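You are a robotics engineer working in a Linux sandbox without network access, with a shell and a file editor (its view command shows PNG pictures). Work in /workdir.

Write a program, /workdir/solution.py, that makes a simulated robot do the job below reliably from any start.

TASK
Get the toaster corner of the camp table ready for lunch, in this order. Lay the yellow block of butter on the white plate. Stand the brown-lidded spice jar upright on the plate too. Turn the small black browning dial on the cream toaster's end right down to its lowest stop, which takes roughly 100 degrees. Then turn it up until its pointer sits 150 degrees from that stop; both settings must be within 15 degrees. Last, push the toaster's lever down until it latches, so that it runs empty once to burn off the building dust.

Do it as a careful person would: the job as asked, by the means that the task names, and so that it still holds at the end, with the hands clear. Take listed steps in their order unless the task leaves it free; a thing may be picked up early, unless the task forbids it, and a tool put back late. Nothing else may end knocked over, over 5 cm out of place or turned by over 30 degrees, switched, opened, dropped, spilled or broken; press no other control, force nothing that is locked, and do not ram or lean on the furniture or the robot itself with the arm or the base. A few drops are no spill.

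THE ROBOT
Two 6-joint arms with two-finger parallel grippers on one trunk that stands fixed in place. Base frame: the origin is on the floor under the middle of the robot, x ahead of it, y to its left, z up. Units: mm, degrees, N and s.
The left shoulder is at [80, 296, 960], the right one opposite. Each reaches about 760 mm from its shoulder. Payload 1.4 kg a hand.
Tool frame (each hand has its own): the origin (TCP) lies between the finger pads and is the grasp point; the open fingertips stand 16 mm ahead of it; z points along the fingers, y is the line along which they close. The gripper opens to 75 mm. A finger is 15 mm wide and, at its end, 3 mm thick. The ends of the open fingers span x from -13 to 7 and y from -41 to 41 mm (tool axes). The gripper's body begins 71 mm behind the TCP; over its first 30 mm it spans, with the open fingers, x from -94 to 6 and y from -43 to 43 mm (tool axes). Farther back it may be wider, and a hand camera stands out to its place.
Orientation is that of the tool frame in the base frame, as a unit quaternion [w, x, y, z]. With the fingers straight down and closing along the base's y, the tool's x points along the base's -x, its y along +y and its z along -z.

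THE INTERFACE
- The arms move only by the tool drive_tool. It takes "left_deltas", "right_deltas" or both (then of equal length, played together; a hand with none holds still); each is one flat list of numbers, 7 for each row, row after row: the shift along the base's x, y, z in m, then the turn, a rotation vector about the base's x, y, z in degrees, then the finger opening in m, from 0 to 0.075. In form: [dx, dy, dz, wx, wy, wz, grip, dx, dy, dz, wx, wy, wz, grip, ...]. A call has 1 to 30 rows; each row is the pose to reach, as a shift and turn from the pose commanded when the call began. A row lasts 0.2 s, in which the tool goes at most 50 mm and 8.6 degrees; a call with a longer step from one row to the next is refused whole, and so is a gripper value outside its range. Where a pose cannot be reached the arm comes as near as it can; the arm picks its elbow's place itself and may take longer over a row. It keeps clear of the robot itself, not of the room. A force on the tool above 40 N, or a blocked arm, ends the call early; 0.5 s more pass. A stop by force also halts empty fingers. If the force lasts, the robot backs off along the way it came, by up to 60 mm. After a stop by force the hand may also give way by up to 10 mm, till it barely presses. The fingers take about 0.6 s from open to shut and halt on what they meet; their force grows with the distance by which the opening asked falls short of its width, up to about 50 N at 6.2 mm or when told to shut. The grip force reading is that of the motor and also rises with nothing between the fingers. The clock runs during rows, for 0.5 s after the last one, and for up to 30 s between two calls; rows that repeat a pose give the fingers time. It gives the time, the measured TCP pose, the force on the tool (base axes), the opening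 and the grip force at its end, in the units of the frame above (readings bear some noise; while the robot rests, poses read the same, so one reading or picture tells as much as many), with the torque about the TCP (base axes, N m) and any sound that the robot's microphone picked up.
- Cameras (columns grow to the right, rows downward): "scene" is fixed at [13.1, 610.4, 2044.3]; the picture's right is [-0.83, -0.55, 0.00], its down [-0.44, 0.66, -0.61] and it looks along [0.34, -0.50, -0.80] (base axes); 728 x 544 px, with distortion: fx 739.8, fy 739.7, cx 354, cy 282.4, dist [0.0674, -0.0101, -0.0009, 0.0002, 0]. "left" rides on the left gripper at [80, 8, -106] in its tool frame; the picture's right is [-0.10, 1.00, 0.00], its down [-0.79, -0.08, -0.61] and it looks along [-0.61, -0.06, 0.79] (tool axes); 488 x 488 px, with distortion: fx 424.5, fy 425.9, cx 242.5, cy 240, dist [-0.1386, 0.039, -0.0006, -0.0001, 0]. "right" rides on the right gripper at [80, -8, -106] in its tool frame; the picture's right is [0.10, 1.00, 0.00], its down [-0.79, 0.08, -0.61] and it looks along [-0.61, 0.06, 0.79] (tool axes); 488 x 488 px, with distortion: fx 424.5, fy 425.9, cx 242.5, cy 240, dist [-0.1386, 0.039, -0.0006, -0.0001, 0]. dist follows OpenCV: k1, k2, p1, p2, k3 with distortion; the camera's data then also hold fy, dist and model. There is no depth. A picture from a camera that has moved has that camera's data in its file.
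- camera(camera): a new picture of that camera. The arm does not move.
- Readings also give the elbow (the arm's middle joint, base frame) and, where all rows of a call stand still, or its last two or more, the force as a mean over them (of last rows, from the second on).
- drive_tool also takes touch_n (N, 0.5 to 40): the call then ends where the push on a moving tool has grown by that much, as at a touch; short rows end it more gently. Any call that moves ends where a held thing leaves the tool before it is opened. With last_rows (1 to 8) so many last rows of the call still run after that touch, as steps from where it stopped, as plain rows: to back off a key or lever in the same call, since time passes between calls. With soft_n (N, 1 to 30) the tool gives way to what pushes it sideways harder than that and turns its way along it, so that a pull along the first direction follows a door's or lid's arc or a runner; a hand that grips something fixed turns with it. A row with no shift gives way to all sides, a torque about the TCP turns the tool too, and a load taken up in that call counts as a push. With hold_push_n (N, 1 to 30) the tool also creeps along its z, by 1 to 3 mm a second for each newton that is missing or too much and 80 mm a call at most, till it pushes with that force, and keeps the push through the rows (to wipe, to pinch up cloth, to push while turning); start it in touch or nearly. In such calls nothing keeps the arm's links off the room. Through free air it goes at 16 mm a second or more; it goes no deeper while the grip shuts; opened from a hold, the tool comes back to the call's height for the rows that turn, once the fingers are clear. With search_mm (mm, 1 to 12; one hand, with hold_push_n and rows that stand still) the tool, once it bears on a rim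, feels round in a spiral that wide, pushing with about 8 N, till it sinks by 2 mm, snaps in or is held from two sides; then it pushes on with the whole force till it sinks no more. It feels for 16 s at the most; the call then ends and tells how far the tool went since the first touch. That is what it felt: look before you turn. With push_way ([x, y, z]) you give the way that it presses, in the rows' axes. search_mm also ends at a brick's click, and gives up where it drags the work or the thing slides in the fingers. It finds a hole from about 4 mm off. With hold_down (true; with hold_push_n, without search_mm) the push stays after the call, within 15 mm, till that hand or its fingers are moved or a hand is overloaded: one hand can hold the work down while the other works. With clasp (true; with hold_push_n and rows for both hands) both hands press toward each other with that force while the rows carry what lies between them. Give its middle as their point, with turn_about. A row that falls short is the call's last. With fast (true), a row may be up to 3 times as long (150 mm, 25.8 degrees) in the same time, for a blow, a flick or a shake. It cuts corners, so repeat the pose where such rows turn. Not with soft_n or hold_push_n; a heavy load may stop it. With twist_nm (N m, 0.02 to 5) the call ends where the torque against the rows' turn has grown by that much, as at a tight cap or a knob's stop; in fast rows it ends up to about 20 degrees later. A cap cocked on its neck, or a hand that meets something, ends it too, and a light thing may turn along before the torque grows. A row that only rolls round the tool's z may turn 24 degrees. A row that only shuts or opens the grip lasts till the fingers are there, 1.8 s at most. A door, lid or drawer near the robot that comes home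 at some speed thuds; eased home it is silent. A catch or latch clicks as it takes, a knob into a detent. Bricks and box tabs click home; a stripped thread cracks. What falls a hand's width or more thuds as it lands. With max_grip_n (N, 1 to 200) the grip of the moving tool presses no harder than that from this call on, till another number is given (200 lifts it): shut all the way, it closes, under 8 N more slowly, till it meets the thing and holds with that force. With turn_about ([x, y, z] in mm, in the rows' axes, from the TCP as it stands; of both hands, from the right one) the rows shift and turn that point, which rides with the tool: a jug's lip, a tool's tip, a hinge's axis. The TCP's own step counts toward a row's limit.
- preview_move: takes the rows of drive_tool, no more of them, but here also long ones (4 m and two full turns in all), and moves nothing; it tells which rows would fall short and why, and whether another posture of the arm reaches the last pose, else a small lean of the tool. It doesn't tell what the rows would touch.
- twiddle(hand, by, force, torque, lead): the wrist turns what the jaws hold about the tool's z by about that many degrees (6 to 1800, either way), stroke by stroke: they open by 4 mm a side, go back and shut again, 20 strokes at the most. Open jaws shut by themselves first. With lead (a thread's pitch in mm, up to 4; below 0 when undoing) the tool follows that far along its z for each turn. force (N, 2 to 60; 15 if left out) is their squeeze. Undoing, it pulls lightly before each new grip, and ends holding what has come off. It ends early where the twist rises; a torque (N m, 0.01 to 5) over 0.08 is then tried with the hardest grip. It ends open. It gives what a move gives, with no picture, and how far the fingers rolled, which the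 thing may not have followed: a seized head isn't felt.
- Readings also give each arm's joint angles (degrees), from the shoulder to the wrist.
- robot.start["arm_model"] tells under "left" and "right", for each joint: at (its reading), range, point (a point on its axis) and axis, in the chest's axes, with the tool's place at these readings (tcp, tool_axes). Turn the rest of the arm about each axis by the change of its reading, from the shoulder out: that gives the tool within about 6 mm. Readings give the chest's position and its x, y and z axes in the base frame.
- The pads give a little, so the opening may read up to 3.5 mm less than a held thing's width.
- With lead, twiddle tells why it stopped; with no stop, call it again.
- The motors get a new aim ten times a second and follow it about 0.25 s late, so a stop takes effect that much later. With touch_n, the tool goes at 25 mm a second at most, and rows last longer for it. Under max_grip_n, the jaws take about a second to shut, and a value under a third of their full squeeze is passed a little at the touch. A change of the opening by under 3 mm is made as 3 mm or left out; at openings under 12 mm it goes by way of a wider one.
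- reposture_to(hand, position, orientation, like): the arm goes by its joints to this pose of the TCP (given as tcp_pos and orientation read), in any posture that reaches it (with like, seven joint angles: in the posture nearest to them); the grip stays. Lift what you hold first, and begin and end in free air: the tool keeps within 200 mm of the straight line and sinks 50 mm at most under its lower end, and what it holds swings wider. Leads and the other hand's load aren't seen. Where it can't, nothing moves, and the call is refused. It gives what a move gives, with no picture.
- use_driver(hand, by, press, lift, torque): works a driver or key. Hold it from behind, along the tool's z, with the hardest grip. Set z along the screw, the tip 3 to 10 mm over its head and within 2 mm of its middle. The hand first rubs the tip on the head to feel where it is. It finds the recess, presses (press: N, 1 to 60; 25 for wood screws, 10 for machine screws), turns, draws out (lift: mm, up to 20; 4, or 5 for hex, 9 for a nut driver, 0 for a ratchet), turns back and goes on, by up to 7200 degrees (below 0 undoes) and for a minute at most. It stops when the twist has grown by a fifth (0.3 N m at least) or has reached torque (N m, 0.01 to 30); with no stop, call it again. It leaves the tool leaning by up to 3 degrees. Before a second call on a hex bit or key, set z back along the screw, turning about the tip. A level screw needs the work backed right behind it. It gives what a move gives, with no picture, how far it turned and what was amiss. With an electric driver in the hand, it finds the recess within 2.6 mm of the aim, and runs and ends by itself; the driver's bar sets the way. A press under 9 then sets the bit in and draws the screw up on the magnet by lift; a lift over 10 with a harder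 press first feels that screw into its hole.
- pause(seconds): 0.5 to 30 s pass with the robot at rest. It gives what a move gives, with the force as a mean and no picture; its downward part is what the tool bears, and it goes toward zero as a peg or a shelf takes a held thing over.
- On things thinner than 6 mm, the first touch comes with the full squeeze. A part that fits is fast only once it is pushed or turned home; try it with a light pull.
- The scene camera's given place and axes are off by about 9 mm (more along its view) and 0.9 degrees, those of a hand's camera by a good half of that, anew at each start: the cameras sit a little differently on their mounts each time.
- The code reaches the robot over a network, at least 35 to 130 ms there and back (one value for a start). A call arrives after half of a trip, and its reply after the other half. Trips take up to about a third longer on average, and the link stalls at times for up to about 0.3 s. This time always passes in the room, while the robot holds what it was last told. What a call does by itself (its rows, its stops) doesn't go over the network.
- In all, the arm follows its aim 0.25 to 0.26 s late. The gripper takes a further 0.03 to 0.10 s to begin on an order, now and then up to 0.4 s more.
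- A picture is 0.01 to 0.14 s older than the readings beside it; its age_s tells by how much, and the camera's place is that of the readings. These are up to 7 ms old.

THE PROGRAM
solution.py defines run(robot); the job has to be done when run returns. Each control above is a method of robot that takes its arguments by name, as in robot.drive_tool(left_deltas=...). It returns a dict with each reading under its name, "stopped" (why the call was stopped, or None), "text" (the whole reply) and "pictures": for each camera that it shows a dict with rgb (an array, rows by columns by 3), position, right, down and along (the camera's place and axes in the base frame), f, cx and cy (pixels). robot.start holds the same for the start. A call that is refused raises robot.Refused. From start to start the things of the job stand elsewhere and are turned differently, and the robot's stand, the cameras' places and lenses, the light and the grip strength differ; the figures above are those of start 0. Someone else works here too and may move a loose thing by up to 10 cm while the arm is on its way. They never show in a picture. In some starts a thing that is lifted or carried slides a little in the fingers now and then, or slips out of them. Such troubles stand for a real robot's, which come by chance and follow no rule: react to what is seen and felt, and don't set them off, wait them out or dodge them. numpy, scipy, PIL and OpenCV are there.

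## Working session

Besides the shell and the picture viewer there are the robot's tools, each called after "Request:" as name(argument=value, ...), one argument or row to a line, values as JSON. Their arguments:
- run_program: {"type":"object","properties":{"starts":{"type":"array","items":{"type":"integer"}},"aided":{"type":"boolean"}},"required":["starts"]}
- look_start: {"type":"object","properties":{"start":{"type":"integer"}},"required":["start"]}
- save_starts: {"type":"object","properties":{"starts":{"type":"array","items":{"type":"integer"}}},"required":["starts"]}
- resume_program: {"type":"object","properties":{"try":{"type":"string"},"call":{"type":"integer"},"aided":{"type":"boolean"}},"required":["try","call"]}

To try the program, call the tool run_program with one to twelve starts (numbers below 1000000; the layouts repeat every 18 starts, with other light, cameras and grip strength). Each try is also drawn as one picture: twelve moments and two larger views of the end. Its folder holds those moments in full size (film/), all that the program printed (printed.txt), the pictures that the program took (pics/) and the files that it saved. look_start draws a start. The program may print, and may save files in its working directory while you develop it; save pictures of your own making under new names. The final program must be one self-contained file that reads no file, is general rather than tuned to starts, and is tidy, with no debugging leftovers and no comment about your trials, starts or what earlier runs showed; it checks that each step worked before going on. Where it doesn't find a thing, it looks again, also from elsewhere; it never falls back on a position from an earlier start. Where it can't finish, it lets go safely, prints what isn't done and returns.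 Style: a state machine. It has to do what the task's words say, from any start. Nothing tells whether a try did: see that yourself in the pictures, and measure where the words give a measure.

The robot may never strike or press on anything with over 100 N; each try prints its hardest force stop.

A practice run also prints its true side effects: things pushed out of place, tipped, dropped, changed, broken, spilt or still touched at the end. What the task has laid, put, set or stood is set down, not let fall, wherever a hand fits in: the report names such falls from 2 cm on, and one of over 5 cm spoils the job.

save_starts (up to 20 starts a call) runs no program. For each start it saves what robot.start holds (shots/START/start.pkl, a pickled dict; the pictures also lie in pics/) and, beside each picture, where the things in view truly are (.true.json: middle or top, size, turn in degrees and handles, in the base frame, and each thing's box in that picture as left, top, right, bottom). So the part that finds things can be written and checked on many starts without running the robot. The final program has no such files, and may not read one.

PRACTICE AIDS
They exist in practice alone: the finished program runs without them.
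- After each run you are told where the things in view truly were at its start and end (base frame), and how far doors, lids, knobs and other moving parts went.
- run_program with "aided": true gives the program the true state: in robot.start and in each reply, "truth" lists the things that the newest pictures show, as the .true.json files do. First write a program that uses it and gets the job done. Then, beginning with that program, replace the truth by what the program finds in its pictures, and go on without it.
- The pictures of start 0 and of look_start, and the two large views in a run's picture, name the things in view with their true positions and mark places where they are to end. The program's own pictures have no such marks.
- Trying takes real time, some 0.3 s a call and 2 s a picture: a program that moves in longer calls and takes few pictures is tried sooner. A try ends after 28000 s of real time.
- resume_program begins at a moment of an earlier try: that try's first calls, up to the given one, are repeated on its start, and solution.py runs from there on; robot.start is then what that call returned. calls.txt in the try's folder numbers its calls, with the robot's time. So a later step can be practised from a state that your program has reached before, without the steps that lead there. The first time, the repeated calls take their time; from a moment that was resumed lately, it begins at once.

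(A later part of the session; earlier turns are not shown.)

```bash
cd /workdir && cat src/10_head.py src/20_vision.py
```

```text
"""Gets the toaster corner ready: butter and spice jar onto the plate, dial set, lever latched.

The scene camera tells roughly where things are. The hand cameras, calibrated on their own
fingertips, guide the last stretch of each move. Units are mm and degrees, in the base frame.
"""
from contextlib import suppress
from dataclasses import dataclass
from enum import Enum, auto
from functools import cached_property
from itertools import product

import cv2
import numpy as np
from scipy.spatial.transform import Rotation

# ---------------------------------------------------------------------------- geometry

X, Y, Z = np.eye(3)
norm = np.linalg.norm


def turn(vector):
    """The rotation matrix of a rotation vector in degrees; also of a stack of them."""
    vector = np.array(vector, float)
    matrices = Rotation.from_rotvec(vector.reshape(-1, 3), degrees=True).as_matrix()
    return matrices.reshape(vector.shape + (3,))


def turn_vector(matrix):
    return Rotation.from_matrix(np.array(matrix)).as_rotvec(degrees=True)


def about(axis, angle):
    return turn(np.multiply.outer(angle, axis))


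def wrap(angle, period=360.0):
    return (angle + period / 2) % period - period / 2


def bearing(vector):
    return np.degrees(np.arctan2(vector[..., 1], vector[..., 0]))


def lattice(*ranges):
    """All points of a grid, from one list of values for each axis."""
    return np.stack(np.meshgrid(*ranges, indexing="ij"), -1).reshape(-1, len(ranges)).astype(float)


def span(reach, step):
    return np.arange(-(reach // step), reach // step + 1) * step


class Pose:
    """A rigid frame, or a stack of them."""

    def __init__(self, p=(0, 0, 0), R=np.eye(3)):
        shape = np.broadcast_shapes(np.shape(p)[:-1], np.shape(R)[:-2])
        self.p, self.R = p + np.zeros(shape + (3,)), R + np.zeros(shape + (3, 3))

    def __call__(self, points):
        return np.asarray(points) @ self.R.swapaxes(-1, -2) + self.p[..., None, :]

    def __mul__(self, other):
        return Pose((self.R @ other.p[..., None])[..., 0] + self.p, self.R @ other.R)

    def __getitem__(self, index):
        index = index if isinstance(index, tuple) else (index,)
        return Pose(self.p[(*index, slice(None))], self.R[(*index, slice(None), slice(None))])

    def inverse(self):
        return Pose(R=self.R.swapaxes(-1, -2)) * Pose(-self.p)

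    def shifted(self, shift):
        return Pose(self.p + shift, self.R)

    def backed(self, distance):
        """Drawn back along its own z."""
        return self.shifted(-distance * self.R[..., 2])

    def nudged(self, step):
        """Shifted by step[:3] and turned about its own origin by step[3:]."""
        return Pose(self.p + step[..., :3], turn(step[..., 3:]) @ self.R)

    def step_to(self, other):
        return np.concatenate([other.p - self.p, turn_vector(other.R @ self.R.swapaxes(-1, -2))], -1)

    @property
    def yaw(self):
        return bearing(self.R[..., 0])


def line(*poses, pace=15.0):
    """Poses along straight legs through the given ones, about pace mm or pace / 5 degrees apart."""
    legs = []
    for start, end in zip(poses, poses[1:]):
        step = start.step_to(end)
        count = int(max(norm(step[:3]), 5 * norm(step[3:])) / pace) + 1
        legs.append(start.nudged(np.linspace(step / count, step, count)))
    return Pose(np.vstack([leg.p for leg in legs]), np.vstack([leg.R for leg in legs]))


def pointing(heading, pitch):
    """The hand's orientation with the fingers pitched down from level and closing sideways."""
    return about(Z, heading) @ about(Y, np.add(pitch, 90.0))


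def box(low, high, bevel=0.0):
    """The corners of a box, with its edges bevelled."""
    low, high = np.array(low, float), np.array(high, float)
    insets = bevel * (1 - np.eye(3)) if bevel else [np.zeros(3)]
    return np.array([c for d in insets for c in product(*zip(low + d, high - d))])


def drum(axis, rings, centre=(0, 0, 0), count=28):
    """Points on a round body about a coordinate axis; rings are (place on the axis, radius)."""
    a = np.arange(count) * 2 * np.pi / count
    points = np.vstack([np.c_[np.full(count, h), r * np.cos(a), r * np.sin(a)] for h, r in rings])
    return np.roll(points, axis, axis=1) + centre


@dataclass(frozen=True)
class Solid:
    """A box from low to high; with two coordinates, a ring about z from (radius, z) to (radius, z)."""
    low: tuple
    high: tuple
    rounding: float = 0.0

    def distance(self, points):
        if len(self.low) == 2:
            points = np.stack([np.hypot(points[..., 0], points[..., 1]), points[..., 2]], -1)
        gaps = np.maximum(self.low - points, points - self.high) + self.rounding
        return norm(np.maximum(gaps, 0), axis=-1) + np.minimum(gaps.max(-1), 0) - self.rounding


# ---------------------------------------------------------------------------- the things

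@dataclass(frozen=True, eq=False)
class Model:
    """Convex parts that stand out from their surroundings in one of a View's colour maps."""
    parts: list
    colour: str
    contrast: float     # a clear edge has at least this step in the colour map
    margin: float       # how far inside and outside the outline the coarse search looks
    agreement: tuple = (0.65, 0.65)     # the share of the outline in sight that must lie on edges, near and far

    @cached_property
    def middle(self):
        return np.vstack(self.parts).mean(0)


@dataclass(frozen=True, eq=False)
class Thing:
    """Its frame has z up and its origin on the table: under its middle, or under the toaster's dial."""
    name: str
    model: Model
    solids: list
    yaws: tuple = (0,)          # the turns that look different
    grips: Pose = None          # the ways to hold it
    spare_grips: Pose = None    # poorer ways, by its top, an end or askew, just to get it to a better place
    width: float = 0.0          # between the fingers
    squeeze: float = 0.0        # N
    skim: float = 0.0           # how high it is carried over the bare table
    skin: np.ndarray = None     # points on its surface that must clear other things
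    marking: str = "bright"     # the colour map in which a slide between the fingers shows


TABLE_Z = 880.0
WORK_AREA = lattice(range(280, 780, 5), range(-340, 340, 5), [TABLE_Z])
WELL_HEIGHT, WELL_RADIUS = 6.0, 75.0
PLATE_PROFILE = (80, 92, 126, 127), (WELL_HEIGHT, 16, 24, 0)    # its height at these distances from its middle
DIAL = Pose((0, 0, 38))
DIAL_DEPTH, DIAL_WIDTH = 10.3, 23.0
LEVER_KNOB = Solid((-27.3, 13.5, 152.4), (-5.0, 46.5, 162.0))
LEVER_TRAVEL = 76.0

PANEL_PARTS = [drum(0, [(-DIAL_DEPTH, 10.2), (1 - DIAL_DEPTH, 11.2), (0, 11.5)], DIAL.p),
               drum(0, [(-3.7, 5.6), (-3, 6.3), (0, 6.3)], DIAL.p + 60 * Y),
               box((-1.1, 26.5, 72.3), (-1, 33.5, 150))]
LEVER_PART = box(LEVER_KNOB.low, LEVER_KNOB.high, bevel=1.8)
SLOT_PARTS = [box((51.2, y, 189.9), (216.5, y + 30, 190)) for y in (-12.6, 43.2)]
TOASTER_END = Model(PANEL_PARTS + [LEVER_PART], "dark", 0.3, 3.0)
PANEL = Model(PANEL_PARTS, "dark", 0.3, 3.0)

CASE = Solid((0, -55, -30), (270, 115, 190), rounding=28.0)
MICROWAVE = Solid((-275, 350, 0), (200, 900, 278))
MICROWAVE_CONTROLS = Solid((-320, 385, 50), (-270, 900, 230))
COUNTER = Solid((-330, -1500, -400), (600, -290, 35))
TABLE_EDGE = -275.0     # from the toaster's end
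LID = drum(2, [(85.5, 18.6), (101, 18.6), (102.5, 17.2)])
JAR_SKIN = drum(2, [(height, 21.5) for height in (0, 25, 50, 75, 103)], count=12)
LYING = Pose((-94, 0, 21.5), about(Y, 90.0))    # the jar's frame in that of the fallen jar, which is under its lid


def grips_at(places, headings, pitches):
    place, heading, pitch = lattice(range(len(places)), headings, pitches).T
    return Pose(np.array(places, float)[place.astype(int)], pointing(heading, pitch))


LYING_GRIPS = grips_at([(-37, 0, 25)], [*span(20, 10), *(180 + span(20, 10))], (40, 45, 50, 55, 60, 70))
TABLE = Thing("table", None, [Solid((-300, -1000, -400), (600, 1000, 0))])
FURNITURE = Thing("furniture", None, [MICROWAVE, MICROWAVE_CONTROLS, COUNTER])
TOASTER = Thing("toaster", Model(SLOT_PARTS + [LEVER_PART], "dark", 0.5, 5.0, (0.5, 0.5)), [CASE], yaws=(-6, 0, 6))
LEVER = Thing("lever", Model([LEVER_PART], "dark", 0.3, 3.0), [LEVER_KNOB])
PLATE = Thing("plate", Model([drum(2, [(23, 134), (25, 134)], count=72)], "bright", 0.06, 6.0, (0.4, 0.4)),
              [Solid((-100, 0), (100, WELL_HEIGHT)), Solid((84, 0), (135, 18)), Solid((105, 0), (135, 25))])
BUTTER = Thing("butter", Model([box((-50, -27.5, 0), (50, 27.5, 36), bevel=2.2)], "yellow", 0.12, 5.0, (0.4, 0.4)),
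               [Solid((-50, -27.5, 0), (50, 27.5, 36))], yaws=tuple(range(0, 180, 10)),
               grips=grips_at([(x, 0, 25) for x in (-9, 0, 9)], (-10, 0, 10, 170, 180, 190),
                              (40, 45, 50, 57, 65, 75, 87)),
               spare_grips=grips_at([(0, 0, 43.5), (-28, 0, 25), (0, 0, 25), (28, 0, 25)], (-20, 0, 20, 160, 180, 200),
                                    (36, 40, 45, 50, 57, 65, 75, 87)),
               width=55.0, squeeze=5.0, skim=20.0, skin=lattice(span(50, 25), span(27.5, 27.5), (0, 36)),
               marking="yellow")
JAR = Thing("jar", Model([LID], "brown", 0.12, 4.0, (0.45, 0.7)), [Solid((-21.5, 0), (21.5, 103))],
            grips=grips_at([(0, 0, 50), (0, 0, 58)], range(0, 360, 15), (30, 35, 40, 50, 60, 75)),
            width=43.0, squeeze=25.0, skim=5.0, skin=JAR_SKIN)
FALLEN_JAR = Thing("fallen jar", Model([LYING(LID)], "brown", 0.12, 4.0, (0.35, 0.45)),
                   [Solid((-94, -21.5, 0), (9, 21.5, 43), rounding=10.0)], yaws=tuple(range(0, 180, 20)),
                   grips=LYING_GRIPS[LYING_GRIPS.R[:, 0, 2] < 0.6],     # from lower down its body hides its lid
                   width=43.0, squeeze=25.0, skim=20.0, skin=LYING(JAR_SKIN))
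JARS = JAR, FALLEN_JAR

# Points of a finger in the tool frame, as (x, distance from the pad's face, z).
FINGERTIP = [(7, 0, 16), (7, 2.8, 16), (-4.1, 0, 16), (-4.1, 2.8, 16), (5.6, 0, -6), (5.6, 8, -6), (-22.3, 0, -6)]
FINGER_ROOT = [(6, 0, -3), (6, 8, -3), (-21, 0, -3), (-97, 0, -49), (-97, 0, -86), (7, 0, -86), (7, 30, -62)]


def finger_pair(points, opening):
    return [(np.array(points, float) + opening / 2 * Y) * [1, side, 1] for side in (1, -1)]


# ---------------------------------------------------------------------------- seeing

ROUGHLY = (30, 30, 10, 0.7, 0.7, 15)    # how far a fit may shift and turn a thing that lies on the table


def sample(image, pixels):
    """The image's values at rows of sub-pixel places; nan outside it."""
    return cv2.remap(image, np.asarray(pixels, np.float32), None, cv2.INTER_LINEAR,
                     borderMode=cv2.BORDER_CONSTANT, borderValue=np.nan)


def camera_of(picture):
    u, _, vt = np.linalg.svd(np.c_[picture["right"], picture["down"], picture["along"]])
    return Pose(picture["position"], u @ vt)


class View:
    """One picture, seen from a camera pose and balanced on a given white or else on the table top."""

    def __init__(self, picture, camera, white=None):
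        self.camera = camera
        self.focal = np.array([picture["f"], picture.get("fy", picture["f"])])
        self.centre = np.array([picture["cx"], picture["cy"]])
        self.lens = picture.get("dist", np.zeros(5))
        rgb = cv2.GaussianBlur(np.asarray(picture["rgb"], np.float32), (0, 0), 0.7)
        self.white = self._table_colour(rgb) if white is None else white
        self.rgb = rgb / self.white
        self.hidden = np.zeros(rgb.shape[:2], np.uint8)

    def project(self, points):
        q = (points - self.camera.p) @ self.camera.R
        depth = np.maximum(q[..., 2], 1.0)
        x, y = q[..., 0] / depth, q[..., 1] / depth
        r2 = np.minimum(x * x + y * y, 1.5)
        k1, k2, p1, p2, k3 = self.lens
        gain = 1 + r2 * (k1 + r2 * (k2 + r2 * k3))
        return np.stack([x * gain + 2 * p1 * x * y + p2 * (r2 + 2 * x * x),
                         y * gain + 2 * p2 * x * y + p1 * (r2 + 2 * y * y)], -1) * self.focal + self.centre

    def _table_colour(self, rgb):
        spots = self.project(lattice(np.arange(380, 900, 6), np.arange(-270, 270, 6), [TABLE_Z]))
        spots = spots[((spots > 0) & (spots < np.array(rgb.shape[1::-1]) - 1)).all(1)].astype(int)
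        for colours in (rgb[spots[:, 1], spots[:, 0]], rgb[::4, ::4].reshape(-1, 3)):
            pale = colours[(colours.min(1) > 0.62 * colours.max(1)) & (colours.mean(1) > 90)]
            if len(pale) > 300:
                level = pale.mean(1, keepdims=True)
                return np.median(pale / level, axis=0) * np.median(level)
        return np.full(3, 170, np.float32)

    def hide(self, bodies):
        """Leaves what lies behind these convex bodies out of all fits."""
        for points in bodies:
            hull = cv2.convexHull(self.project(points).astype(np.int32))
            cv2.fillConvexPoly(self.hidden, hull, 1)
            cv2.polylines(self.hidden, [hull], True, 1, 5)

    @cached_property
    def colours(self):
        r, g, b = cv2.split(self.rgb)
        return {"bright": (r + g + b) / 3, "dark": -(r + g + b) / 3, "brown": 1.6 * (r - g - 0.15 * b),
                "yellow": (g - b - abs(r - g)) / (np.maximum(r, g) + 0.15)}

    def colour(self, name):
        return np.where(self.hidden, np.nan, self.colours[name]).astype(np.float32)

    def outline(self, model, pose, spacing):
        """Points along the model's silhouette, in its own frame, and their outward normals in the picture."""
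        points, tangents = [], []
        for part in model.parts:
            pixels = self.project(pose(part))
            first = cv2.convexHull(pixels.astype(np.float32), returnPoints=False)[:, 0]
            second = np.roll(first, -1)
            marks = np.r_[0, np.cumsum(norm(pixels[second] - pixels[first], axis=1) + 1e-6)]
            count = int(np.clip(marks[-1] / spacing, 16, 600 / spacing))
            places = np.interp((np.arange(count) + 0.5) * marks[-1] / count, marks, np.arange(len(marks)))
            side = places.astype(int)
            tangents.append(part[second[side]] - part[first[side]])
            points.append(part[first[side]] + tangents[-1] * (places - side)[:, None])
        points, tangents = np.vstack(points), np.vstack(tangents)
        run = self.project(pose(points + 0.01 * tangents)) - self.project(pose(points))
        return points, run[:, ::-1] * [1, -1] / (norm(run, axis=1, keepdims=True) + 1e-9)

    def search(self, model, places, turns):
        """The pose, of all places and turns, whose outline shows the most contrast."""
        image, best, best_score = self.colour(model.colour), None, 0.0
        for R in turns:
            points, normals = self.outline(model, Pose(np.median(places, axis=0), R), 8.0)
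            outward = model.margin * normals @ self.camera.R.T[:2]
            inside, outside = (sample(image, self.project(places[:, None] + points @ R.T + way * outward))
                               for way in (-1, 1))
            scores = np.nan_to_num(np.clip((inside - outside) / model.contrast, -1, 1.3)).mean(1)
            if scores.max() > best_score:
                best, best_score = Pose(places[scores.argmax()], R), scores.max()
        return best

    def edges(self, model, pose, reach):
        """Outline points in sight, their normals, and how far out the nearest clear edge lies (nan: none)."""
        points, normals = self.outline(model, pose, 3.0)
        offsets = span(reach + 2, 0.5)
        rays = self.project(pose(points))[:, None] + normals[:, None] * offsets[:, None]
        profiles = sample(self.colour(model.colour), rays)
        in_sight = np.isfinite(profiles).all(1)
        steps, offsets = (profiles[:, :-6] - profiles[:, 6:])[in_sight], offsets[3:-3]
        crests = (steps[:, 1:-1] >= np.maximum(steps[:, :-2], steps[:, 2:])) * steps[:, 1:-1]
        peak = 1 + (crests * (1 - 0.5 * (offsets[1:-1] / reach) ** 2)).argmax(1)
        before, at, after = (steps[np.arange(len(steps)), peak + k] for k in (-1, 0, 1))
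        clear = (at > 0.4 * model.contrast) & (at >= before) & (at >= after)
        distance = offsets[peak] + 0.25 * (before - after) / np.minimum(before - 2 * at + after, -1e-6)
        return points[in_sight], normals[in_sight], np.where(clear, distance, np.nan)

    def fit(self, model, prior, leeway):
        """Draws the outline onto the edges; leeway is how far each of six freedoms may stray from prior."""
        scale = self.focal[0] / norm(prior.p - self.camera.p)
        stiffness, step = (1.5 / np.array(leeway, float)) ** 2, np.zeros(6)
        for reach in np.round(np.linspace(max(1.5 * model.margin * scale, 4), 3, 6)):
            points, normals, distance = self.edges(model, prior.nudged(step), reach)
            clear = np.isfinite(distance)
            points, normals = points[clear], normals[clear]
            targets = self.project(prior.nudged(step)(points)) + normals * distance[clear, None]
            for _ in range(3):
                trials = prior.nudged(step + 0.01 * np.eye(7, 6, -1))
                offs = ((self.project(trials(points)) - targets) * normals).sum(-1)
                slopes = (offs[1:] - offs[0]) / 0.01
                weighted = slopes / (1 + (3 * offs[0] / reach) ** 2)
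                step -= np.linalg.solve(weighted @ slopes.T + np.diag(stiffness), weighted @ offs[0] + stiffness * step)
        return prior.nudged(step)

    def match(self, model, pose):
        """The share of the outline that is in sight, and the share of that which lies on edges."""
        distance = self.edges(model, pose, 3.0)[2]
        return len(distance) / len(self.outline(model, pose, 3.0)[0]), (abs(distance) < 1.5).sum() / (len(distance) + 1)

    def confirm(self, model, rough, leeway, in_sight):
        """The model's fitted pose, or None unless enough of its outline is in sight and lies on edges."""
        pose = self.fit(model, rough, leeway)
        seen, matched = self.match(model, pose)
        needed = np.interp(norm(pose.p - self.camera.p), (200, 400), model.agreement) + 0.3 * (1 - seen)
        return pose if seen >= in_sight and matched >= needed else None

    def find_near(self, model, expected, reach, leeway=ROUGHLY, yaws=(0,)):
        """Looks for the model within reach of where it is expected, across the line of sight."""
        across = span(reach, max(0.7 * model.margin, reach / 25))
        places = expected.p + lattice(across, across, [0]) @ self.camera.R.T
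        rough = self.search(model, places, about(Z, yaws) @ expected.R)
        return rough and self.confirm(model, rough, leeway, 0.35)

    def find_among(self, places, thing, leeway=ROUGHLY):
        """Looks for a thing at all these places; its pose is as the fit gives it, not set on the table."""
        if thing.grips:
            tint = cv2.dilate(np.nan_to_num(self.colour(thing.model.colour), nan=1.0), np.ones((7, 7)))
            places = places[sample(tint, self.project(places + thing.model.middle)[None])[0] > thing.model.contrast]
        rough = self.search(thing.model, places, about(Z, thing.yaws)) if len(places) else None
        if rough and thing is FALLEN_JAR:
            rough, leeway = self.turned_to_body(rough), (*leeway[:5], 2)
        return rough and self.confirm(thing.model, rough, leeway, 0.45)

    def turned_to_body(self, pose):
        """The fallen jar's pose turned about its lid until its glass body covers the most edges."""
        edges = cv2.morphologyEx(self.colours["bright"], cv2.MORPH_GRADIENT, np.ones((3, 3)))
        edges = cv2.morphologyEx(np.where(self.hidden, 0, edges.clip(0, 0.18)), cv2.MORPH_CLOSE, np.ones((5, 5)))
        edges = cv2.GaussianBlur(edges, (0, 0), 3 * self.focal[0] / norm(pose.p - self.camera.p))
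        body = LYING(drum(2, [(height, 17) for height in range(2, 80, 6)], count=8))
        poses = Pose(pose.p, about(Z, np.arange(0, 360, 2)))
        return poses[np.nan_to_num(sample(edges, self.project(poses(body)))).mean(1).argmax()]

    def slid_to(self, height, model, pose):
        """The pose moved along the line of sight until it stands upright at this height."""
        ray = pose([model.middle])[0] - self.camera.p
        middle = self.camera.p + ray * (height + model.middle[2] - self.camera.p[2]) / ray[2]
        upright = about(Z, pose.yaw)
        return Pose(middle - upright @ model.middle, upright)

    def pointer(self, toaster):
        """The angle of the dial's white mark, clockwise from the top as seen from outside, or None."""
        angles = np.arange(0, 360, 2.0)
        mark = lattice([-DIAL_DEPTH], (-0.5, 0, 0.5), np.arange(4.0, 9.0, 0.5))
        spots = (toaster * DIAL * Pose(R=about(X, angles)))(mark)
        levels = np.nan_to_num(sample(self.colour("bright"), self.project(spots))).mean(1)
        floor = np.median(levels)
        if levels.max() - floor < 0.15:
            return None
        near = abs(wrap(angles - angles[levels.argmax()])) < 25
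        weights = near * np.maximum(levels - (levels.max() + floor) / 2, 0)
        return bearing(weights @ about(Z, angles)[..., 0])
```

```bash
cd /workdir && cat src/30_arm.py src/40_plan.py
```

```text
# ---------------------------------------------------------------------------- the arms

SIDES = {"right": 1.0, "left": -1.0}
JOINT_RANGES = np.array([[-148, 173], [-88, 118], [2, 175], [-88, 88], [2, 178], [-110, 110]])
UPPER_ARM, FOREARM, FOREARM_BEND, WRIST_LINK = 264.0, 252.2, 13.76, 74.0
WRIST_TO_TCP = Pose((44, 0, 166.3))
JOINT_PLAY = np.array([0.17, 0.7, 0.5, 0.42, 0.27, 0.25])   # how far friction lets a joint trail its aim
ELBOW_JERK = 0.8        # the elbow sticks, then slips by about this much
PARKED = np.array([0, -40, 128, 76, 90, 0.0])
LOOKOUT = np.array([0, -40, 104, 84, 90, 0.0])
WIDE = 75.0
EMPTY_GAP = 20.0        # fingers closer than this hold neither the butter nor the jar
ROOM_GOOD, ROOM_ENOUGH = 11.0, 25.0

# The right hand with its camera as spheres in the tool frame: x, y, z, radius. The left one is its mirror image.
HAND = np.vstack([np.c_[lattice((-80, -44, -8), span(30, 30), [-80]), np.full(9, 15)],
                  np.c_[lattice([-44], [0], (-110, -140, -170, -195)), np.full(4, 31)],
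                  [(85, -8, -115, 16), (55, -6, -117, 9), (25, -4, -117, 9)]])
# A finger's surface as (x, distance from the pad's face, z), from the tip back.
FINGER_SKIN = np.array([(7, 1.5, 16), (-4, 1.5, 16), (6, 0, -6), (6, 8, -6), (-22, 0, -6),
                        (6, 0, -30), (6, 16, -30), (-22, 12, -30), (-42, 0, -28), (-70, 0, -43), (-96, 0, -48),
                        *lattice((6, -20, -45, -70, -95), [23], (-50, -66))])
# Toward its tip a finger is placed more exactly than the rest of the arm, so its clearance counts for more.
FINGER_WEIGHTS = np.interp(FINGER_SKIN[:, 2], (-50, -6), (1.2, 2.5))
SHORTFALL = 8.0         # a stretched arm may end this far short of a pose
CONTACT_LAG = 16.0      # a hand that falls behind its aim by this much more has met something


def shoulder_of(side):
    return np.array([60, -300 * side, 960])


def links(side, joints):
    """The frames of the elbow, the forearm's end, the wrist centre and the TCP."""
    q1, q2, q3, q4, q5, q6 = np.moveaxis(joints, -1, 0)
    shoulder = Pose(shoulder_of(side), about(Z, side * q1)) * Pose(20 * X, about(Y, q2 - 90))
    elbow = shoulder * Pose(UPPER_ARM * X, about(Y, q3 - FOREARM_BEND))
    forearm = elbow * Pose(FOREARM * X, about(Y, q4 + FOREARM_BEND))
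    wrist = forearm * Pose(WRIST_LINK * X)
    hand = wrist * Pose(R=pointing(side * (90 - q5), 0) @ about(Z, side * q6))
    return elbow, forearm, wrist, hand * WRIST_TO_TCP


def forward(side, joints):
    return links(side, joints)[-1]


def solve(side, tcp):
    """The joint angles for TCP poses, and how much reach is to spare (below zero: out of reach)."""
    wrist = (tcp * WRIST_TO_TCP.inverse()).p - shoulder_of(side)
    heading = bearing(wrist)
    R = about(Z, -heading) @ tcp.R
    pitch = np.arctan2(-R[..., 2, 2], R[..., 0, 2])
    swing = np.degrees(np.arcsin(np.clip(R[..., 1, 2], -1, 1)))
    roll = bearing((about(Y, -90.0) @ about(Z, -swing) @ about(Y, -np.degrees(pitch)) @ R)[..., 0])
    out = np.hypot(wrist[..., 0], wrist[..., 1]) - 20 - WRIST_LINK * np.cos(pitch)
    down = -wrist[..., 2] - WRIST_LINK * np.sin(pitch)
    stretch = np.hypot(out, down)
    bend = np.arccos(np.clip((stretch ** 2 - UPPER_ARM ** 2 - FOREARM ** 2) / (2 * UPPER_ARM * FOREARM), -1, 1))
    lift = np.arctan2(down, out) - np.arctan2(FOREARM * np.sin(bend), UPPER_ARM + FOREARM * np.cos(bend))
    lift, bend, pitch = np.degrees([lift, bend, pitch])
    joints = np.stack([side * heading, lift + 90, bend + FOREARM_BEND, pitch - lift - bend - FOREARM_BEND,
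                       90 - side * swing, side * roll], -1)
    to_stops = np.minimum(joints - JOINT_RANGES[:, 0], JOINT_RANGES[:, 1] - joints).min(-1)
    return joints, np.minimum(UPPER_ARM + FOREARM - stretch, 3 * to_stops)


def joint_line(*stops):
    legs = [np.linspace(a, b, int(np.ceil(abs(b - a).sum() / 4.5)) + 1)[1:] for a, b in zip(stops, stops[1:])]
    return np.vstack([*legs, stops[-1]])


def spheres(side, joints):
    """The arm and hand without the fingers, as centres and radii."""
    elbow, forearm, wrist, tcp = links(side, joints)
    centres = [elbow(lattice(np.linspace(0, FOREARM, 7), [0], [0])), forearm([40 * X]),
               wrist([0 * Z, 35 * Z, 70 * Z]), tcp(HAND[:, :3] * [1, side, 1])]
    return np.concatenate(centres, -2), np.r_[np.full(7, 42), np.full(4, 34), HAND[:, 3]]


def distance_to(world, points):
    """From each point to the nearest solid of the things in the world, a dict of their poses."""
    nearest = np.full(points.shape[:-1], np.inf)
    for thing, pose in world.items():
        local = (points - pose.p) @ pose.R
        for solid in thing.solids:
            nearest = np.minimum(nearest, solid.distance(local))
    return nearest


class Trouble(Exception):
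    """A step went wrong; the state machine decides how to go on."""


class Arm:
    """One arm. Its methods take true poses; error is what the cameras found the readings to be off by."""

    def __init__(self, robot, name):
        self.robot, self.name, self.side = robot, name, SIDES[name]
        self.error = np.zeros(6)
        self.opening = WIDE
        self.slack = np.zeros(6)        # where each joint's aim stands within its play
        self._take(robot.start)
        self.aim = self.joints
        self.given_mount = self.read.inverse() * camera_of(robot.start["pictures"][name])
        self.mount = None               # the camera's pose in the tool frame, once found
        self.white = None               # the table's colour in this camera's first, wide view

    def _take(self, reply):
        self.reply = reply
        w, x, y, z = reply[f"{self.name}_orientation"]
        self.read = Pose(reply[f"{self.name}_tcp_pos"], Rotation.from_quat([x, y, z, w]).as_matrix())

    @property
    def joints(self):
        return solve(self.side, self.read)[0]

    @property
    def strain(self):
        """How far the joints' aims lie beyond them, apart from their play: the mark of a load."""
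        return self.aim - self.joints - self.slack

    @property
    def lag(self):
        """The same strain, as the shift and turn of the hand."""
        return self.read.step_to(forward(self.side, self.aim - self.slack))

    @property
    def pose(self):
        return self.read.nudged(self.error)

    @property
    def gap(self):
        return self.reply[f"{self.name}_opening"]

    def solve(self, poses):
        return solve(self.side, poses.nudged(-self.error))

    def room(self, joints, world, opening=WIDE, tips=True):
        """The clearance of the arm from the world at these joint angles, with or without the fingertips."""
        centres, radii = spheres(self.side, joints)
        first = 0 if tips else 2
        fingers = forward(self.side, joints).nudged(self.error)(np.vstack(finger_pair(FINGER_SKIN[first:], opening)))
        return np.minimum((distance_to(world, centres + self.error[:3]) - radii).min(-1),
                          (np.tile(FINGER_WEIGHTS[first:], 2) * distance_to(world, fingers)).min(-1))

    def rate(self, poses, world, opening=WIDE, tips=True, doubt=0.0):
        """For a stack of poses, the lesser of the reach to spare and the clearance beyond doubt."""
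        joints, rating = self.solve(poses)
        within = rating > 0
        if within.any():
            rating[within] = np.minimum(rating[within], self.room(joints[within], world, opening, tips) - doubt)
        return np.minimum(rating, ROOM_ENOUGH)

    def follow(self, path, more_strain=0.0, **options):
        """Drives the joints along a path, leading each by its play, its strain and any more that is foreseen."""
        path = np.atleast_2d(path)
        slacks, slack = [], self.slack
        for step in np.diff(path, axis=0, prepend=[self.joints]):
            slack = np.clip(slack + 6 * step, -JOINT_PLAY, JOINT_PLAY)
            slacks.append(slack)
        aims = path + slacks + self.strain + more_strain
        for first in range(0, len(path), 30):
            rows = forward(self.side, self.aim).step_to(forward(self.side, aims[first:first + 30]))
            rows = np.c_[rows[:, :3] / 1000, rows[:, 3:], np.full(len(rows), self.opening / 1000)]
            self._take(self.robot.drive_tool(**{f"{self.name}_deltas": rows.ravel().tolist()}, **options))
            if self.reply["stopped"]:
                self.aim, self.slack = self.joints, np.zeros(6)
                raise Trouble(f"the {self.name} arm was stopped: {self.reply['stopped']}")
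            self.aim, self.slack = aims[first + len(rows) - 1], slacks[first + len(rows) - 1]

    def glide(self, *poses, pace=15.0, **options):
        """Moves the hand along straight legs."""
        joints, spare = self.solve(line(self.pose, *poses, pace=pace))
        if spare[-1] < -SHORTFALL:
            raise Trouble(f"the {self.name} arm cannot reach there")
        self.follow(joints, **options)

    def settle(self, pose, within=3.0, most_lag=CONTACT_LAG, **options):
        """Goes to a pose and corrects until the readings agree with it, sparing the elbow small steps."""
        free = self.lag
        for _ in range(4):
            off = self.pose.step_to(pose)
            if norm(off[:3]) < within and norm(off[3:]) < 3:
                return
            if norm(off) > 10 or abs(self.solve(pose)[0] - self.joints)[2] > ELBOW_JERK:
                self.glide(pose, **options)
            else:
                slopes = self.read.step_to(forward(self.side, self.joints + 0.01 * np.diag([1, 1, 0, 1, 1, 1]))) / 0.01
                self.follow(self.joints + np.linalg.lstsq(slopes.T, off, rcond=0.01)[0])
            if norm((self.lag - free)[:3]) > most_lag:
                raise Trouble(f"the {self.name} hand has met something")

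    def back_off(self, distance):
        """Stops pressing and draws the empty hand back along its fingers and a little up, if it can."""
        joints, spare = self.solve(line(self.pose, self.pose.backed(distance).shifted(10 * Z), pace=10.0))
        path = np.vstack([[self.joints] * 2, joints if spare.min() > 0 else self.joints])
        self.follow(path, more_strain=-np.outer(np.minimum(np.arange(1, len(path) + 1) / 3, 1), self.strain))

    def set_fingers(self, opening, squeeze=200, **options):
        self.opening = opening
        self.follow([self.joints] * (2 if opening else 8), max_grip_n=squeeze, **options)

    def view(self):
        """A new picture from the hand's camera, with the fingers left out."""
        picture = self.robot.camera(camera=self.name)["pictures"][self.name]
        self.read = camera_of(picture) * self.given_mount.inverse()
        if self.mount is None and self.gap > 60:
            self.mount = self._find_mount(View(picture, self.pose * self.given_mount, self.white))
        view = View(picture, self.pose * (self.mount or self.given_mount), self.white)
        self.white = view.white
        view.hide(self.pose(part) for points in (FINGERTIP, FINGER_ROOT) for part in finger_pair(points, self.gap))
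        return view

    def _find_mount(self, view):
        tips = Model(finger_pair(FINGERTIP, self.gap), "dark", 0.25, 1.5)
        places = self.pose.p + lattice(span(15, 1), span(15, 1), span(15, 3)) @ view.camera.R.T
        hand = view.fit(tips, view.search(tips, places, [self.pose.R]) or self.pose, (4, 4, 4, 0.4, 0.4, 0.4))
        view.hide(hand(part) for part in finger_pair(FINGER_ROOT, self.gap))
        return hand.inverse() * view.camera if view.match(tips, hand)[1] > 0.85 else None

    def imprint(self, colour):
        """The edges across the strip of a new picture that shows what lies between the fingers."""
        view = self.view()
        column = int(view.project(self.pose.p)[0])
        image = cv2.GaussianBlur(view.colours[colour], (0, 0), 3)
        return np.diff(image[:int(0.8 * len(image)), column - 35:column + 35], axis=0)

    def correct(self, seen, true):
        """Takes in that the hand's camera saw a thing at one pose which truly has another."""
        self.error = self.read.step_to(true * seen.inverse() * self.pose)

    def bodies(self):
        """Convex bodies that cover the arm and its fingers."""
        centres, radii = spheres(self.side, self.joints)
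        ball = drum(2, [(-1, 0.5), (0, 1.15), (1, 0.5)], count=8)
        return ([centre + self.error[:3] + (radius + 10) * ball for centre, radius in zip(centres, radii)]
                + [self.pose(np.vstack(finger_pair(FINGER_SKIN, self.gap + 10)))])

    def way(self, start, goal, world):
        """A path of joint angles that keeps about as clear of the world as its ends do, or None."""
        ends = np.array([start, goal])
        start_room, goal_room = self.room(ends, world, self.opening)
        wanted = min(start_room - 2, max(goal_room - 2, 0), ROOM_ENOUGH)
        best, best_room = None, min(wanted, ROOM_GOOD) - 1
        for via in sorted([goal, *self.waypoints(ends)], key=lambda via: abs(ends - via).sum().round(3)):
            path = joint_line(start, via, goal)
            room = self.room(path, world, self.opening).min()
            if room >= wanted:
                return path
            if room > best_room:
                best, best_room = path, room
        return best

    def waypoints(self, ends):
        """Postures that are drawn in, raised or swung to the robot's middle from the ends and middle of a way."""
        out, up = lattice((0, -50, -110, -180), (0, 50, 110)).T
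        inner = ends[:, 0].max()
        for joints in (*ends, ends.mean(0), PARKED):
            for heading in {joints[0], inner, inner + 12}:
                tcp = forward(self.side, np.r_[heading, joints[1:]])
                vias, spare = solve(self.side, tcp.shifted(np.c_[out, 0 * out, up] @ about(Z, self.side * heading).T))
                yield from vias[spare > 10]

    def travel(self, goal, world):
        """Takes the empty hand to these joint angles, clear of the world."""
        path = self.way(self.joints, goal, world)
        if path is None:
            raise Trouble(f"the {self.name} arm finds no clear way")
        self.aim = self.joints + self.slack + np.clip(self.strain, -1, 1)   # a free hand bears no load
        self.follow(path)

# ---------------------------------------------------------------------------- planning

HOVER = 75.0            # how far back from a grip the hand stops to look
CARRY_HEIGHT = 42.0     # of a thing's foot above the table, to cross the plate's rim
TIP_GAP = 1.5           # between the fingertips and the case, at the dial
DIAL_OPENING = 38.0
LEVER_SPOT = np.array([-14.5, 30.0, 162.0])     # where the lever is pressed
BUTTER_OFFSET = 28.0    # from the middle of the plate, to leave room for the jar


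def without(world, thing):
    return {other: pose for other, pose in world.items() if other is not thing}


@dataclass
class Transfer:
    """Which arm takes a thing where, with what grip (the hand's pose in the thing's frame)."""
    arm: Arm
    thing: Thing
    grip: Pose
    goal: Pose
    rating: float               # the least room on the way, or reach to spare
    sequel: "Transfer" = None   # the second leg of a relay


def rating_of(plan):
    return plan.rating if plan else 0.0


def squared(thing, grips):
    """The grips once the closing fingers have turned a long thing square to themselves."""
    skew = 0.0 if thing is JAR else wrap(bearing(grips.R[..., 1]) - 90, 180)
    return Pose(grips.p, about(Z, -skew) @ grips.R)


def raised(thing, poses, height):
    """The poses with the thing's lowest point at this height above the table."""
    return poses.shifted((TABLE_Z + height - poses(thing.skin)[..., 2:].min(-2)) * Z)


def resting(plate, thing, pose):
    """The pose tilted about the thing's seen part, and raised or lowered, until it rests on the table or the plate."""
    pivot = pose([thing.model.middle])[0]
    poses = Pose(pivot, turn(lattice(span(24, 2), span(24, 2), [0]))) * pose.shifted(-pivot)
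    points = poses(thing.skin)
    ground = TABLE_Z + np.interp(norm(points[..., :2] - plate.p[:2], axis=-1), *PLATE_PROFILE)
    lifts = (ground - points[..., 2]).max(-1)
    lowest = (points[..., 2].mean(-1) + lifts).argmin()
    return poses[lowest].shifted(lifts[lowest] * Z)


def edge_risk(world, poses):
    """How much too near the table's front edge these places are for a thing that may topple."""
    return np.maximum(TABLE_EDGE + 150 - (world[TABLE].inverse() * poses).p[..., 0], 0)


def carry_way(arm, world, thing, grip, start, goal):
    """The best way for a held thing: its rating, a part that skims the table, and a raised part up to the goal."""
    rest = without(world, thing)

    def rate(way):
        room = distance_to(without(rest, TABLE), way(thing.skin)).min(-1)
        return np.minimum(arm.rate(way * grip, rest, thing.width), 1.5 * room)

    across = np.cross(Z, goal.p - start.p) / max(norm(goal.p - start.p), 1.0)
    best = -np.inf, None, None
    for aside in (0, 45, -45, 90, -90, 140, -140):
        way = line(start, start, start.nudged(start.step_to(goal) / 2).shifted(aside * across), goal, pace=25.0)
        low = raised(thing, way, thing.skim)
        room = np.minimum.accumulate(rate(low))
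        count = (room > np.clip(room[0] - 2, 0, ROOM_GOOD + 4)).sum()
        gate = max(count - 1, 0)
        for height in (thing.skim, CARRY_HEIGHT, 70.0, 130.0):
            high = raised(thing, way[gate:], height)
            rating = min(rate(high).min(), room[gate] if count else np.inf)
            rating -= 0.02 * abs(aside) + max(0.02 * height, 0.2 * (height - CARRY_HEIGHT))
            if thing is JAR and height > thing.skim:
                rating -= 0.06 * edge_risk(world, high[0])
            if rating > best[0]:
                best = rating, low[:count], high
            if rating > ROOM_GOOD:
                break
        if best[0] > ROOM_ENOUGH - 4:
            break
    return best


def rate_holds(arm, world, poses, grips):
    """For each pose of a thing and each grip, the room that the arm has on its way in."""
    hands = poses[..., None] * grips
    rating = arm.rate(hands, world)
    for back in np.linspace(0, HOVER, 4)[1:]:
        usable = rating > 0
        rating[usable] = np.minimum(rating[usable], arm.rate(hands[usable].backed(back), world, doubt=back / 15))
    return rating


def rate_transfer(plan, world):
    """The least room that a transfer and its sequel leave, from the way in to the way out."""
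    arm, thing, start = plan.arm, plan.thing, world[plan.thing]
    hold = squared(thing, plan.grip)
    rating = min(rate_holds(arm, world, start, plan.grip[None])[0],
                 rate_holds(arm, without(world, thing), plan.goal, hold[None])[0],
                 carry_way(arm, world, thing, hold, start * plan.grip * hold.inverse(), plan.goal)[0] + 4)
    return min(rating, rate_transfer(plan.sequel, {**world, thing: plan.goal})) if plan.sequel else rating


def plan_transfer(arms, world, thing, all_grips, goals, merits, plan_sequel=None):
    """The transfer to one of the goals that leaves the most room, or None; merits rank the goals."""
    if not len(merits):
        return None
    start, options = world[thing], []
    merits = merits - 0.03 * norm(start.step_to(goals)[:, 3:], axis=1)
    for arm in arms:
        pick = rate_holds(arm, world, start, all_grips)
        grips, pick = all_grips[pick > 0], pick[pick > 0]
        if len(pick):
            holds = squared(thing, grips)
            place = rate_holds(arm, without(world, thing), goals, holds)
            rating = np.minimum(pick, place)
            strays = norm(grips.p - thing.grips.p.min(0) * Z, axis=1) + 0.4 * norm(grips.step_to(holds), axis=1)
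            bonus = 0.1 * (pick + place) - 0.5 * strays - 3 * grips.R[:, 2, 2] + merits[:, None]
            for k, g in enumerate(np.where(rating > 0, rating + bonus, -np.inf).argmax(1)):
                if rating[k, g] > 0:
                    options.append((Transfer(arm, thing, grips[g], goals[k], rating[k, g]), bonus[k, g]))
    best, best_score = None, -np.inf
    for plan, bonus in sorted(options, key=lambda option: -option[0].rating - option[1])[:30]:
        needed = max(best_score - bonus, 0)
        if plan.rating > needed:
            plan.rating = rate_transfer(plan, world)
        if plan.rating > needed and plan_sequel:
            plan.sequel = plan_sequel({**world, thing: plan.goal})
            plan.rating = min(plan.rating, rating_of(plan.sequel))
        if plan.rating > needed:
            best, best_score = plan, plan.rating + bonus
            if plan.sequel and plan.rating > ROOM_GOOD + 2:
                break
    return best


def table_goals(world, thing, posture=Pose()):
    """Free poses for a thing on the table, and their merits."""
    x, y, yaw = lattice((-225, -180, -135, -90), range(-190, 111, 50), range(0, 360, 20)).T
    spots = world[TABLE] * Pose(np.c_[x, y, 0 * x], about(Z, yaw)) * posture
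    outlines = spots(thing.skin) * [1, 1, 0] + (TABLE_Z + 24) * Z
    spots = spots[distance_to(without(world, thing), outlines).min(-1) > 20]
    ways = norm(spots.p - world[thing].p, axis=1) + 2 * norm(spots.p - world[PLATE].p, axis=1)
    return spots, -0.015 * ways - (0.0 if thing is BUTTER else 0.06) * edge_risk(world, spots)


def proper_goals(world, thing):
    """Poses where a thing belongs, and their merits: in the plate's well, or for the fallen jar upright."""
    well = world[PLATE].p + WELL_HEIGHT * Z
    if thing is FALLEN_JAR:
        return table_goals(world, thing, LYING.inverse())
    if thing is JAR:
        return Pose(roomiest_spot(world)[0], about(Z, np.arange(0, 360, 15))), np.zeros(24)
    yaw, side = lattice(range(0, 360, 10), (-1, 1)).T
    turns = about(Z, yaw)
    away = side[:, None] * turns[..., 1]
    to_jar = world[JAR].p - well
    return Pose(well + BUTTER_OFFSET * away, turns), -4 * away @ to_jar / max(norm(to_jar), 1.0)


def plan_route(arms, world, thing, goals, merits):
    """A transfer to one of the goals, or to a spot on the table from where it goes on with more room, or None."""
    rest, grips = without(world, thing), thing.grips
    direct = plan_transfer(arms, world, thing, grips, goals, merits)
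    if rating_of(direct) > ROOM_GOOD:
        return direct
    spots, nearness = table_goals(world, thing)
    places = np.array([rate_holds(arm, rest, goals, squared(thing, grips)) for arm in arms])
    onward = np.max([np.minimum(rate_holds(arm, rest, spots, grips), place.max(0)).max(1)
                     for arm, place in zip(arms, places)], axis=0)
    needed = rating_of(direct) + 3
    good, within = onward > needed, places.max((0, 2)) > needed
    for first_grips in filter(None, (grips, thing.spare_grips)):
        relay = plan_transfer(arms, world, thing, first_grips, spots[good], (0.7 * onward + nearness)[good],
                              lambda world: plan_transfer(arms, world, thing, grips, goals[within], merits[within]))
        if max(rating_of(relay), rating_of(direct)) > 3:
            break
    return relay if rating_of(relay) > needed or not direct else direct


def plan_next(arms, world, thing):
    """The next transfer that gets a thing toward where it belongs, or None. It may take the jar out of the way."""
    goals = proper_goals(world, thing)
    plan = plan_route(arms, world, thing, *goals)
    if thing is not BUTTER or rating_of(plan) > ROOM_GOOD:
        return plan
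    needed = rating_of(plan) + 3
    unhindered = plan_route(arms, without(world, JAR), thing, *goals)
    if rating_of(unhindered) < needed:
        return plan
    spots, nearness = table_goals(world, JAR)
    ratings = {place: rate_transfer(unhindered, {**world, JAR: Pose(place)}) for place in set(map(tuple, spots.p))}
    rating = np.array([ratings[tuple(place)] for place in spots.p])
    clearing = plan_transfer(arms, world, JAR, JAR.grips, spots[rating > needed], (rating + nearness)[rating > needed])
    return clearing if rating_of(clearing) > needed else plan


def plan_look(arms, world, point):
    """An arm and a pose of its hand from which its camera looks down on a point."""
    heading, pitch = lattice(span(60, 15), range(45, 80, 10)).T
    hands = Pose(point, pointing(heading, pitch)) * Pose((35, 0, -150))
    ratings = np.array([arm.rate(hands, world) for arm in arms])
    which, best = np.unravel_index((ratings + 0.2 * pitch - 0.03 * abs(heading - 20)).argmax(), ratings.shape)
    return arms[which], hands[best]


def roomiest_spot(world):
    """The place in the plate's well that is farthest from the butter and the rim, and how far."""
    offsets = lattice(span(56, 4), span(56, 4), [0])
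    spots = world[PLATE].p + WELL_HEIGHT * Z + offsets
    free = np.minimum(distance_to({BUTTER: world[BUTTER]}, spots + 15 * Z), WELL_RADIUS - norm(offsets, axis=1))
    return spots[free.argmax()], free.max()


def dial_hold(toaster, tilt, swing):
    """The hand at the dial, tilted off its axis and swung about it, the fingertips just short of the case."""
    R = pointing(0, tilt)
    hold = Pose((-TIP_GAP, 0, -4) - R @ FINGERTIP[2], R)
    return toaster * DIAL * Pose(R=about(X, swing)) * hold


def plan_strokes(arms, world):
    """The arm, the tilt and the range of swings that turn the dial farthest in one stroke, or None."""
    toaster, swings = world[TOASTER], span(90, 2.5)
    best, best_score = None, 0.0
    for arm, tilt, room in product(arms, range(20, 48, 2), (2, 4, 6, 8, 11)):
        hands = dial_hold(toaster, tilt, swings)
        free = np.minimum(arm.rate(hands, world, DIAL_OPENING, tips=False), arm.solve(hands)[1] / 2) > room
        for run in np.split(swings[free], np.flatnonzero(np.diff(swings[free]) > 3) + 1):
            score = np.interp(np.ptp(run), (12, 24, 45), (0, 20, 27)) + room - 0.1 * tilt if len(run) > 5 else 0.0
            if score > best_score:
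                best, best_score = (arm, tilt, run[0], run[-1]), score
    return best


def plan_push(arms, world):
    """The arm, its pose for a look at the toaster's end and that with its fingertips on the lever, or None."""
    toaster = world[TOASTER]
    heading, pitch = lattice(span(40, 5), np.arange(5, 41, 2.5)).T
    R = pointing(heading, pitch)
    hands = toaster * Pose(LEVER_SPOT - R @ FINGERTIP[0], R)
    forearm = WRIST_TO_TCP.shifted(WRIST_LINK * Z)
    looks = hands.shifted(8 * Z) * forearm.inverse() * Pose(R=about(Y, 20.0)) * forearm
    ways = hands[:, None].shifted(np.outer(np.linspace(-LEVER_TRAVEL, 8, 5), Z))
    ratings = np.array([np.minimum(arm.rate(ways, without(world, LEVER), 0.0, tips=False).min(1),
                                   arm.rate(looks, world, doubt=5.0)) for arm in arms])
    which, best = np.unravel_index((ratings - 0.1 * abs(heading) + 0.2 * pitch).argmax(), ratings.shape)
    return (arms[which], looks[best], hands[best]) if ratings[which, best] > 0 else None
```

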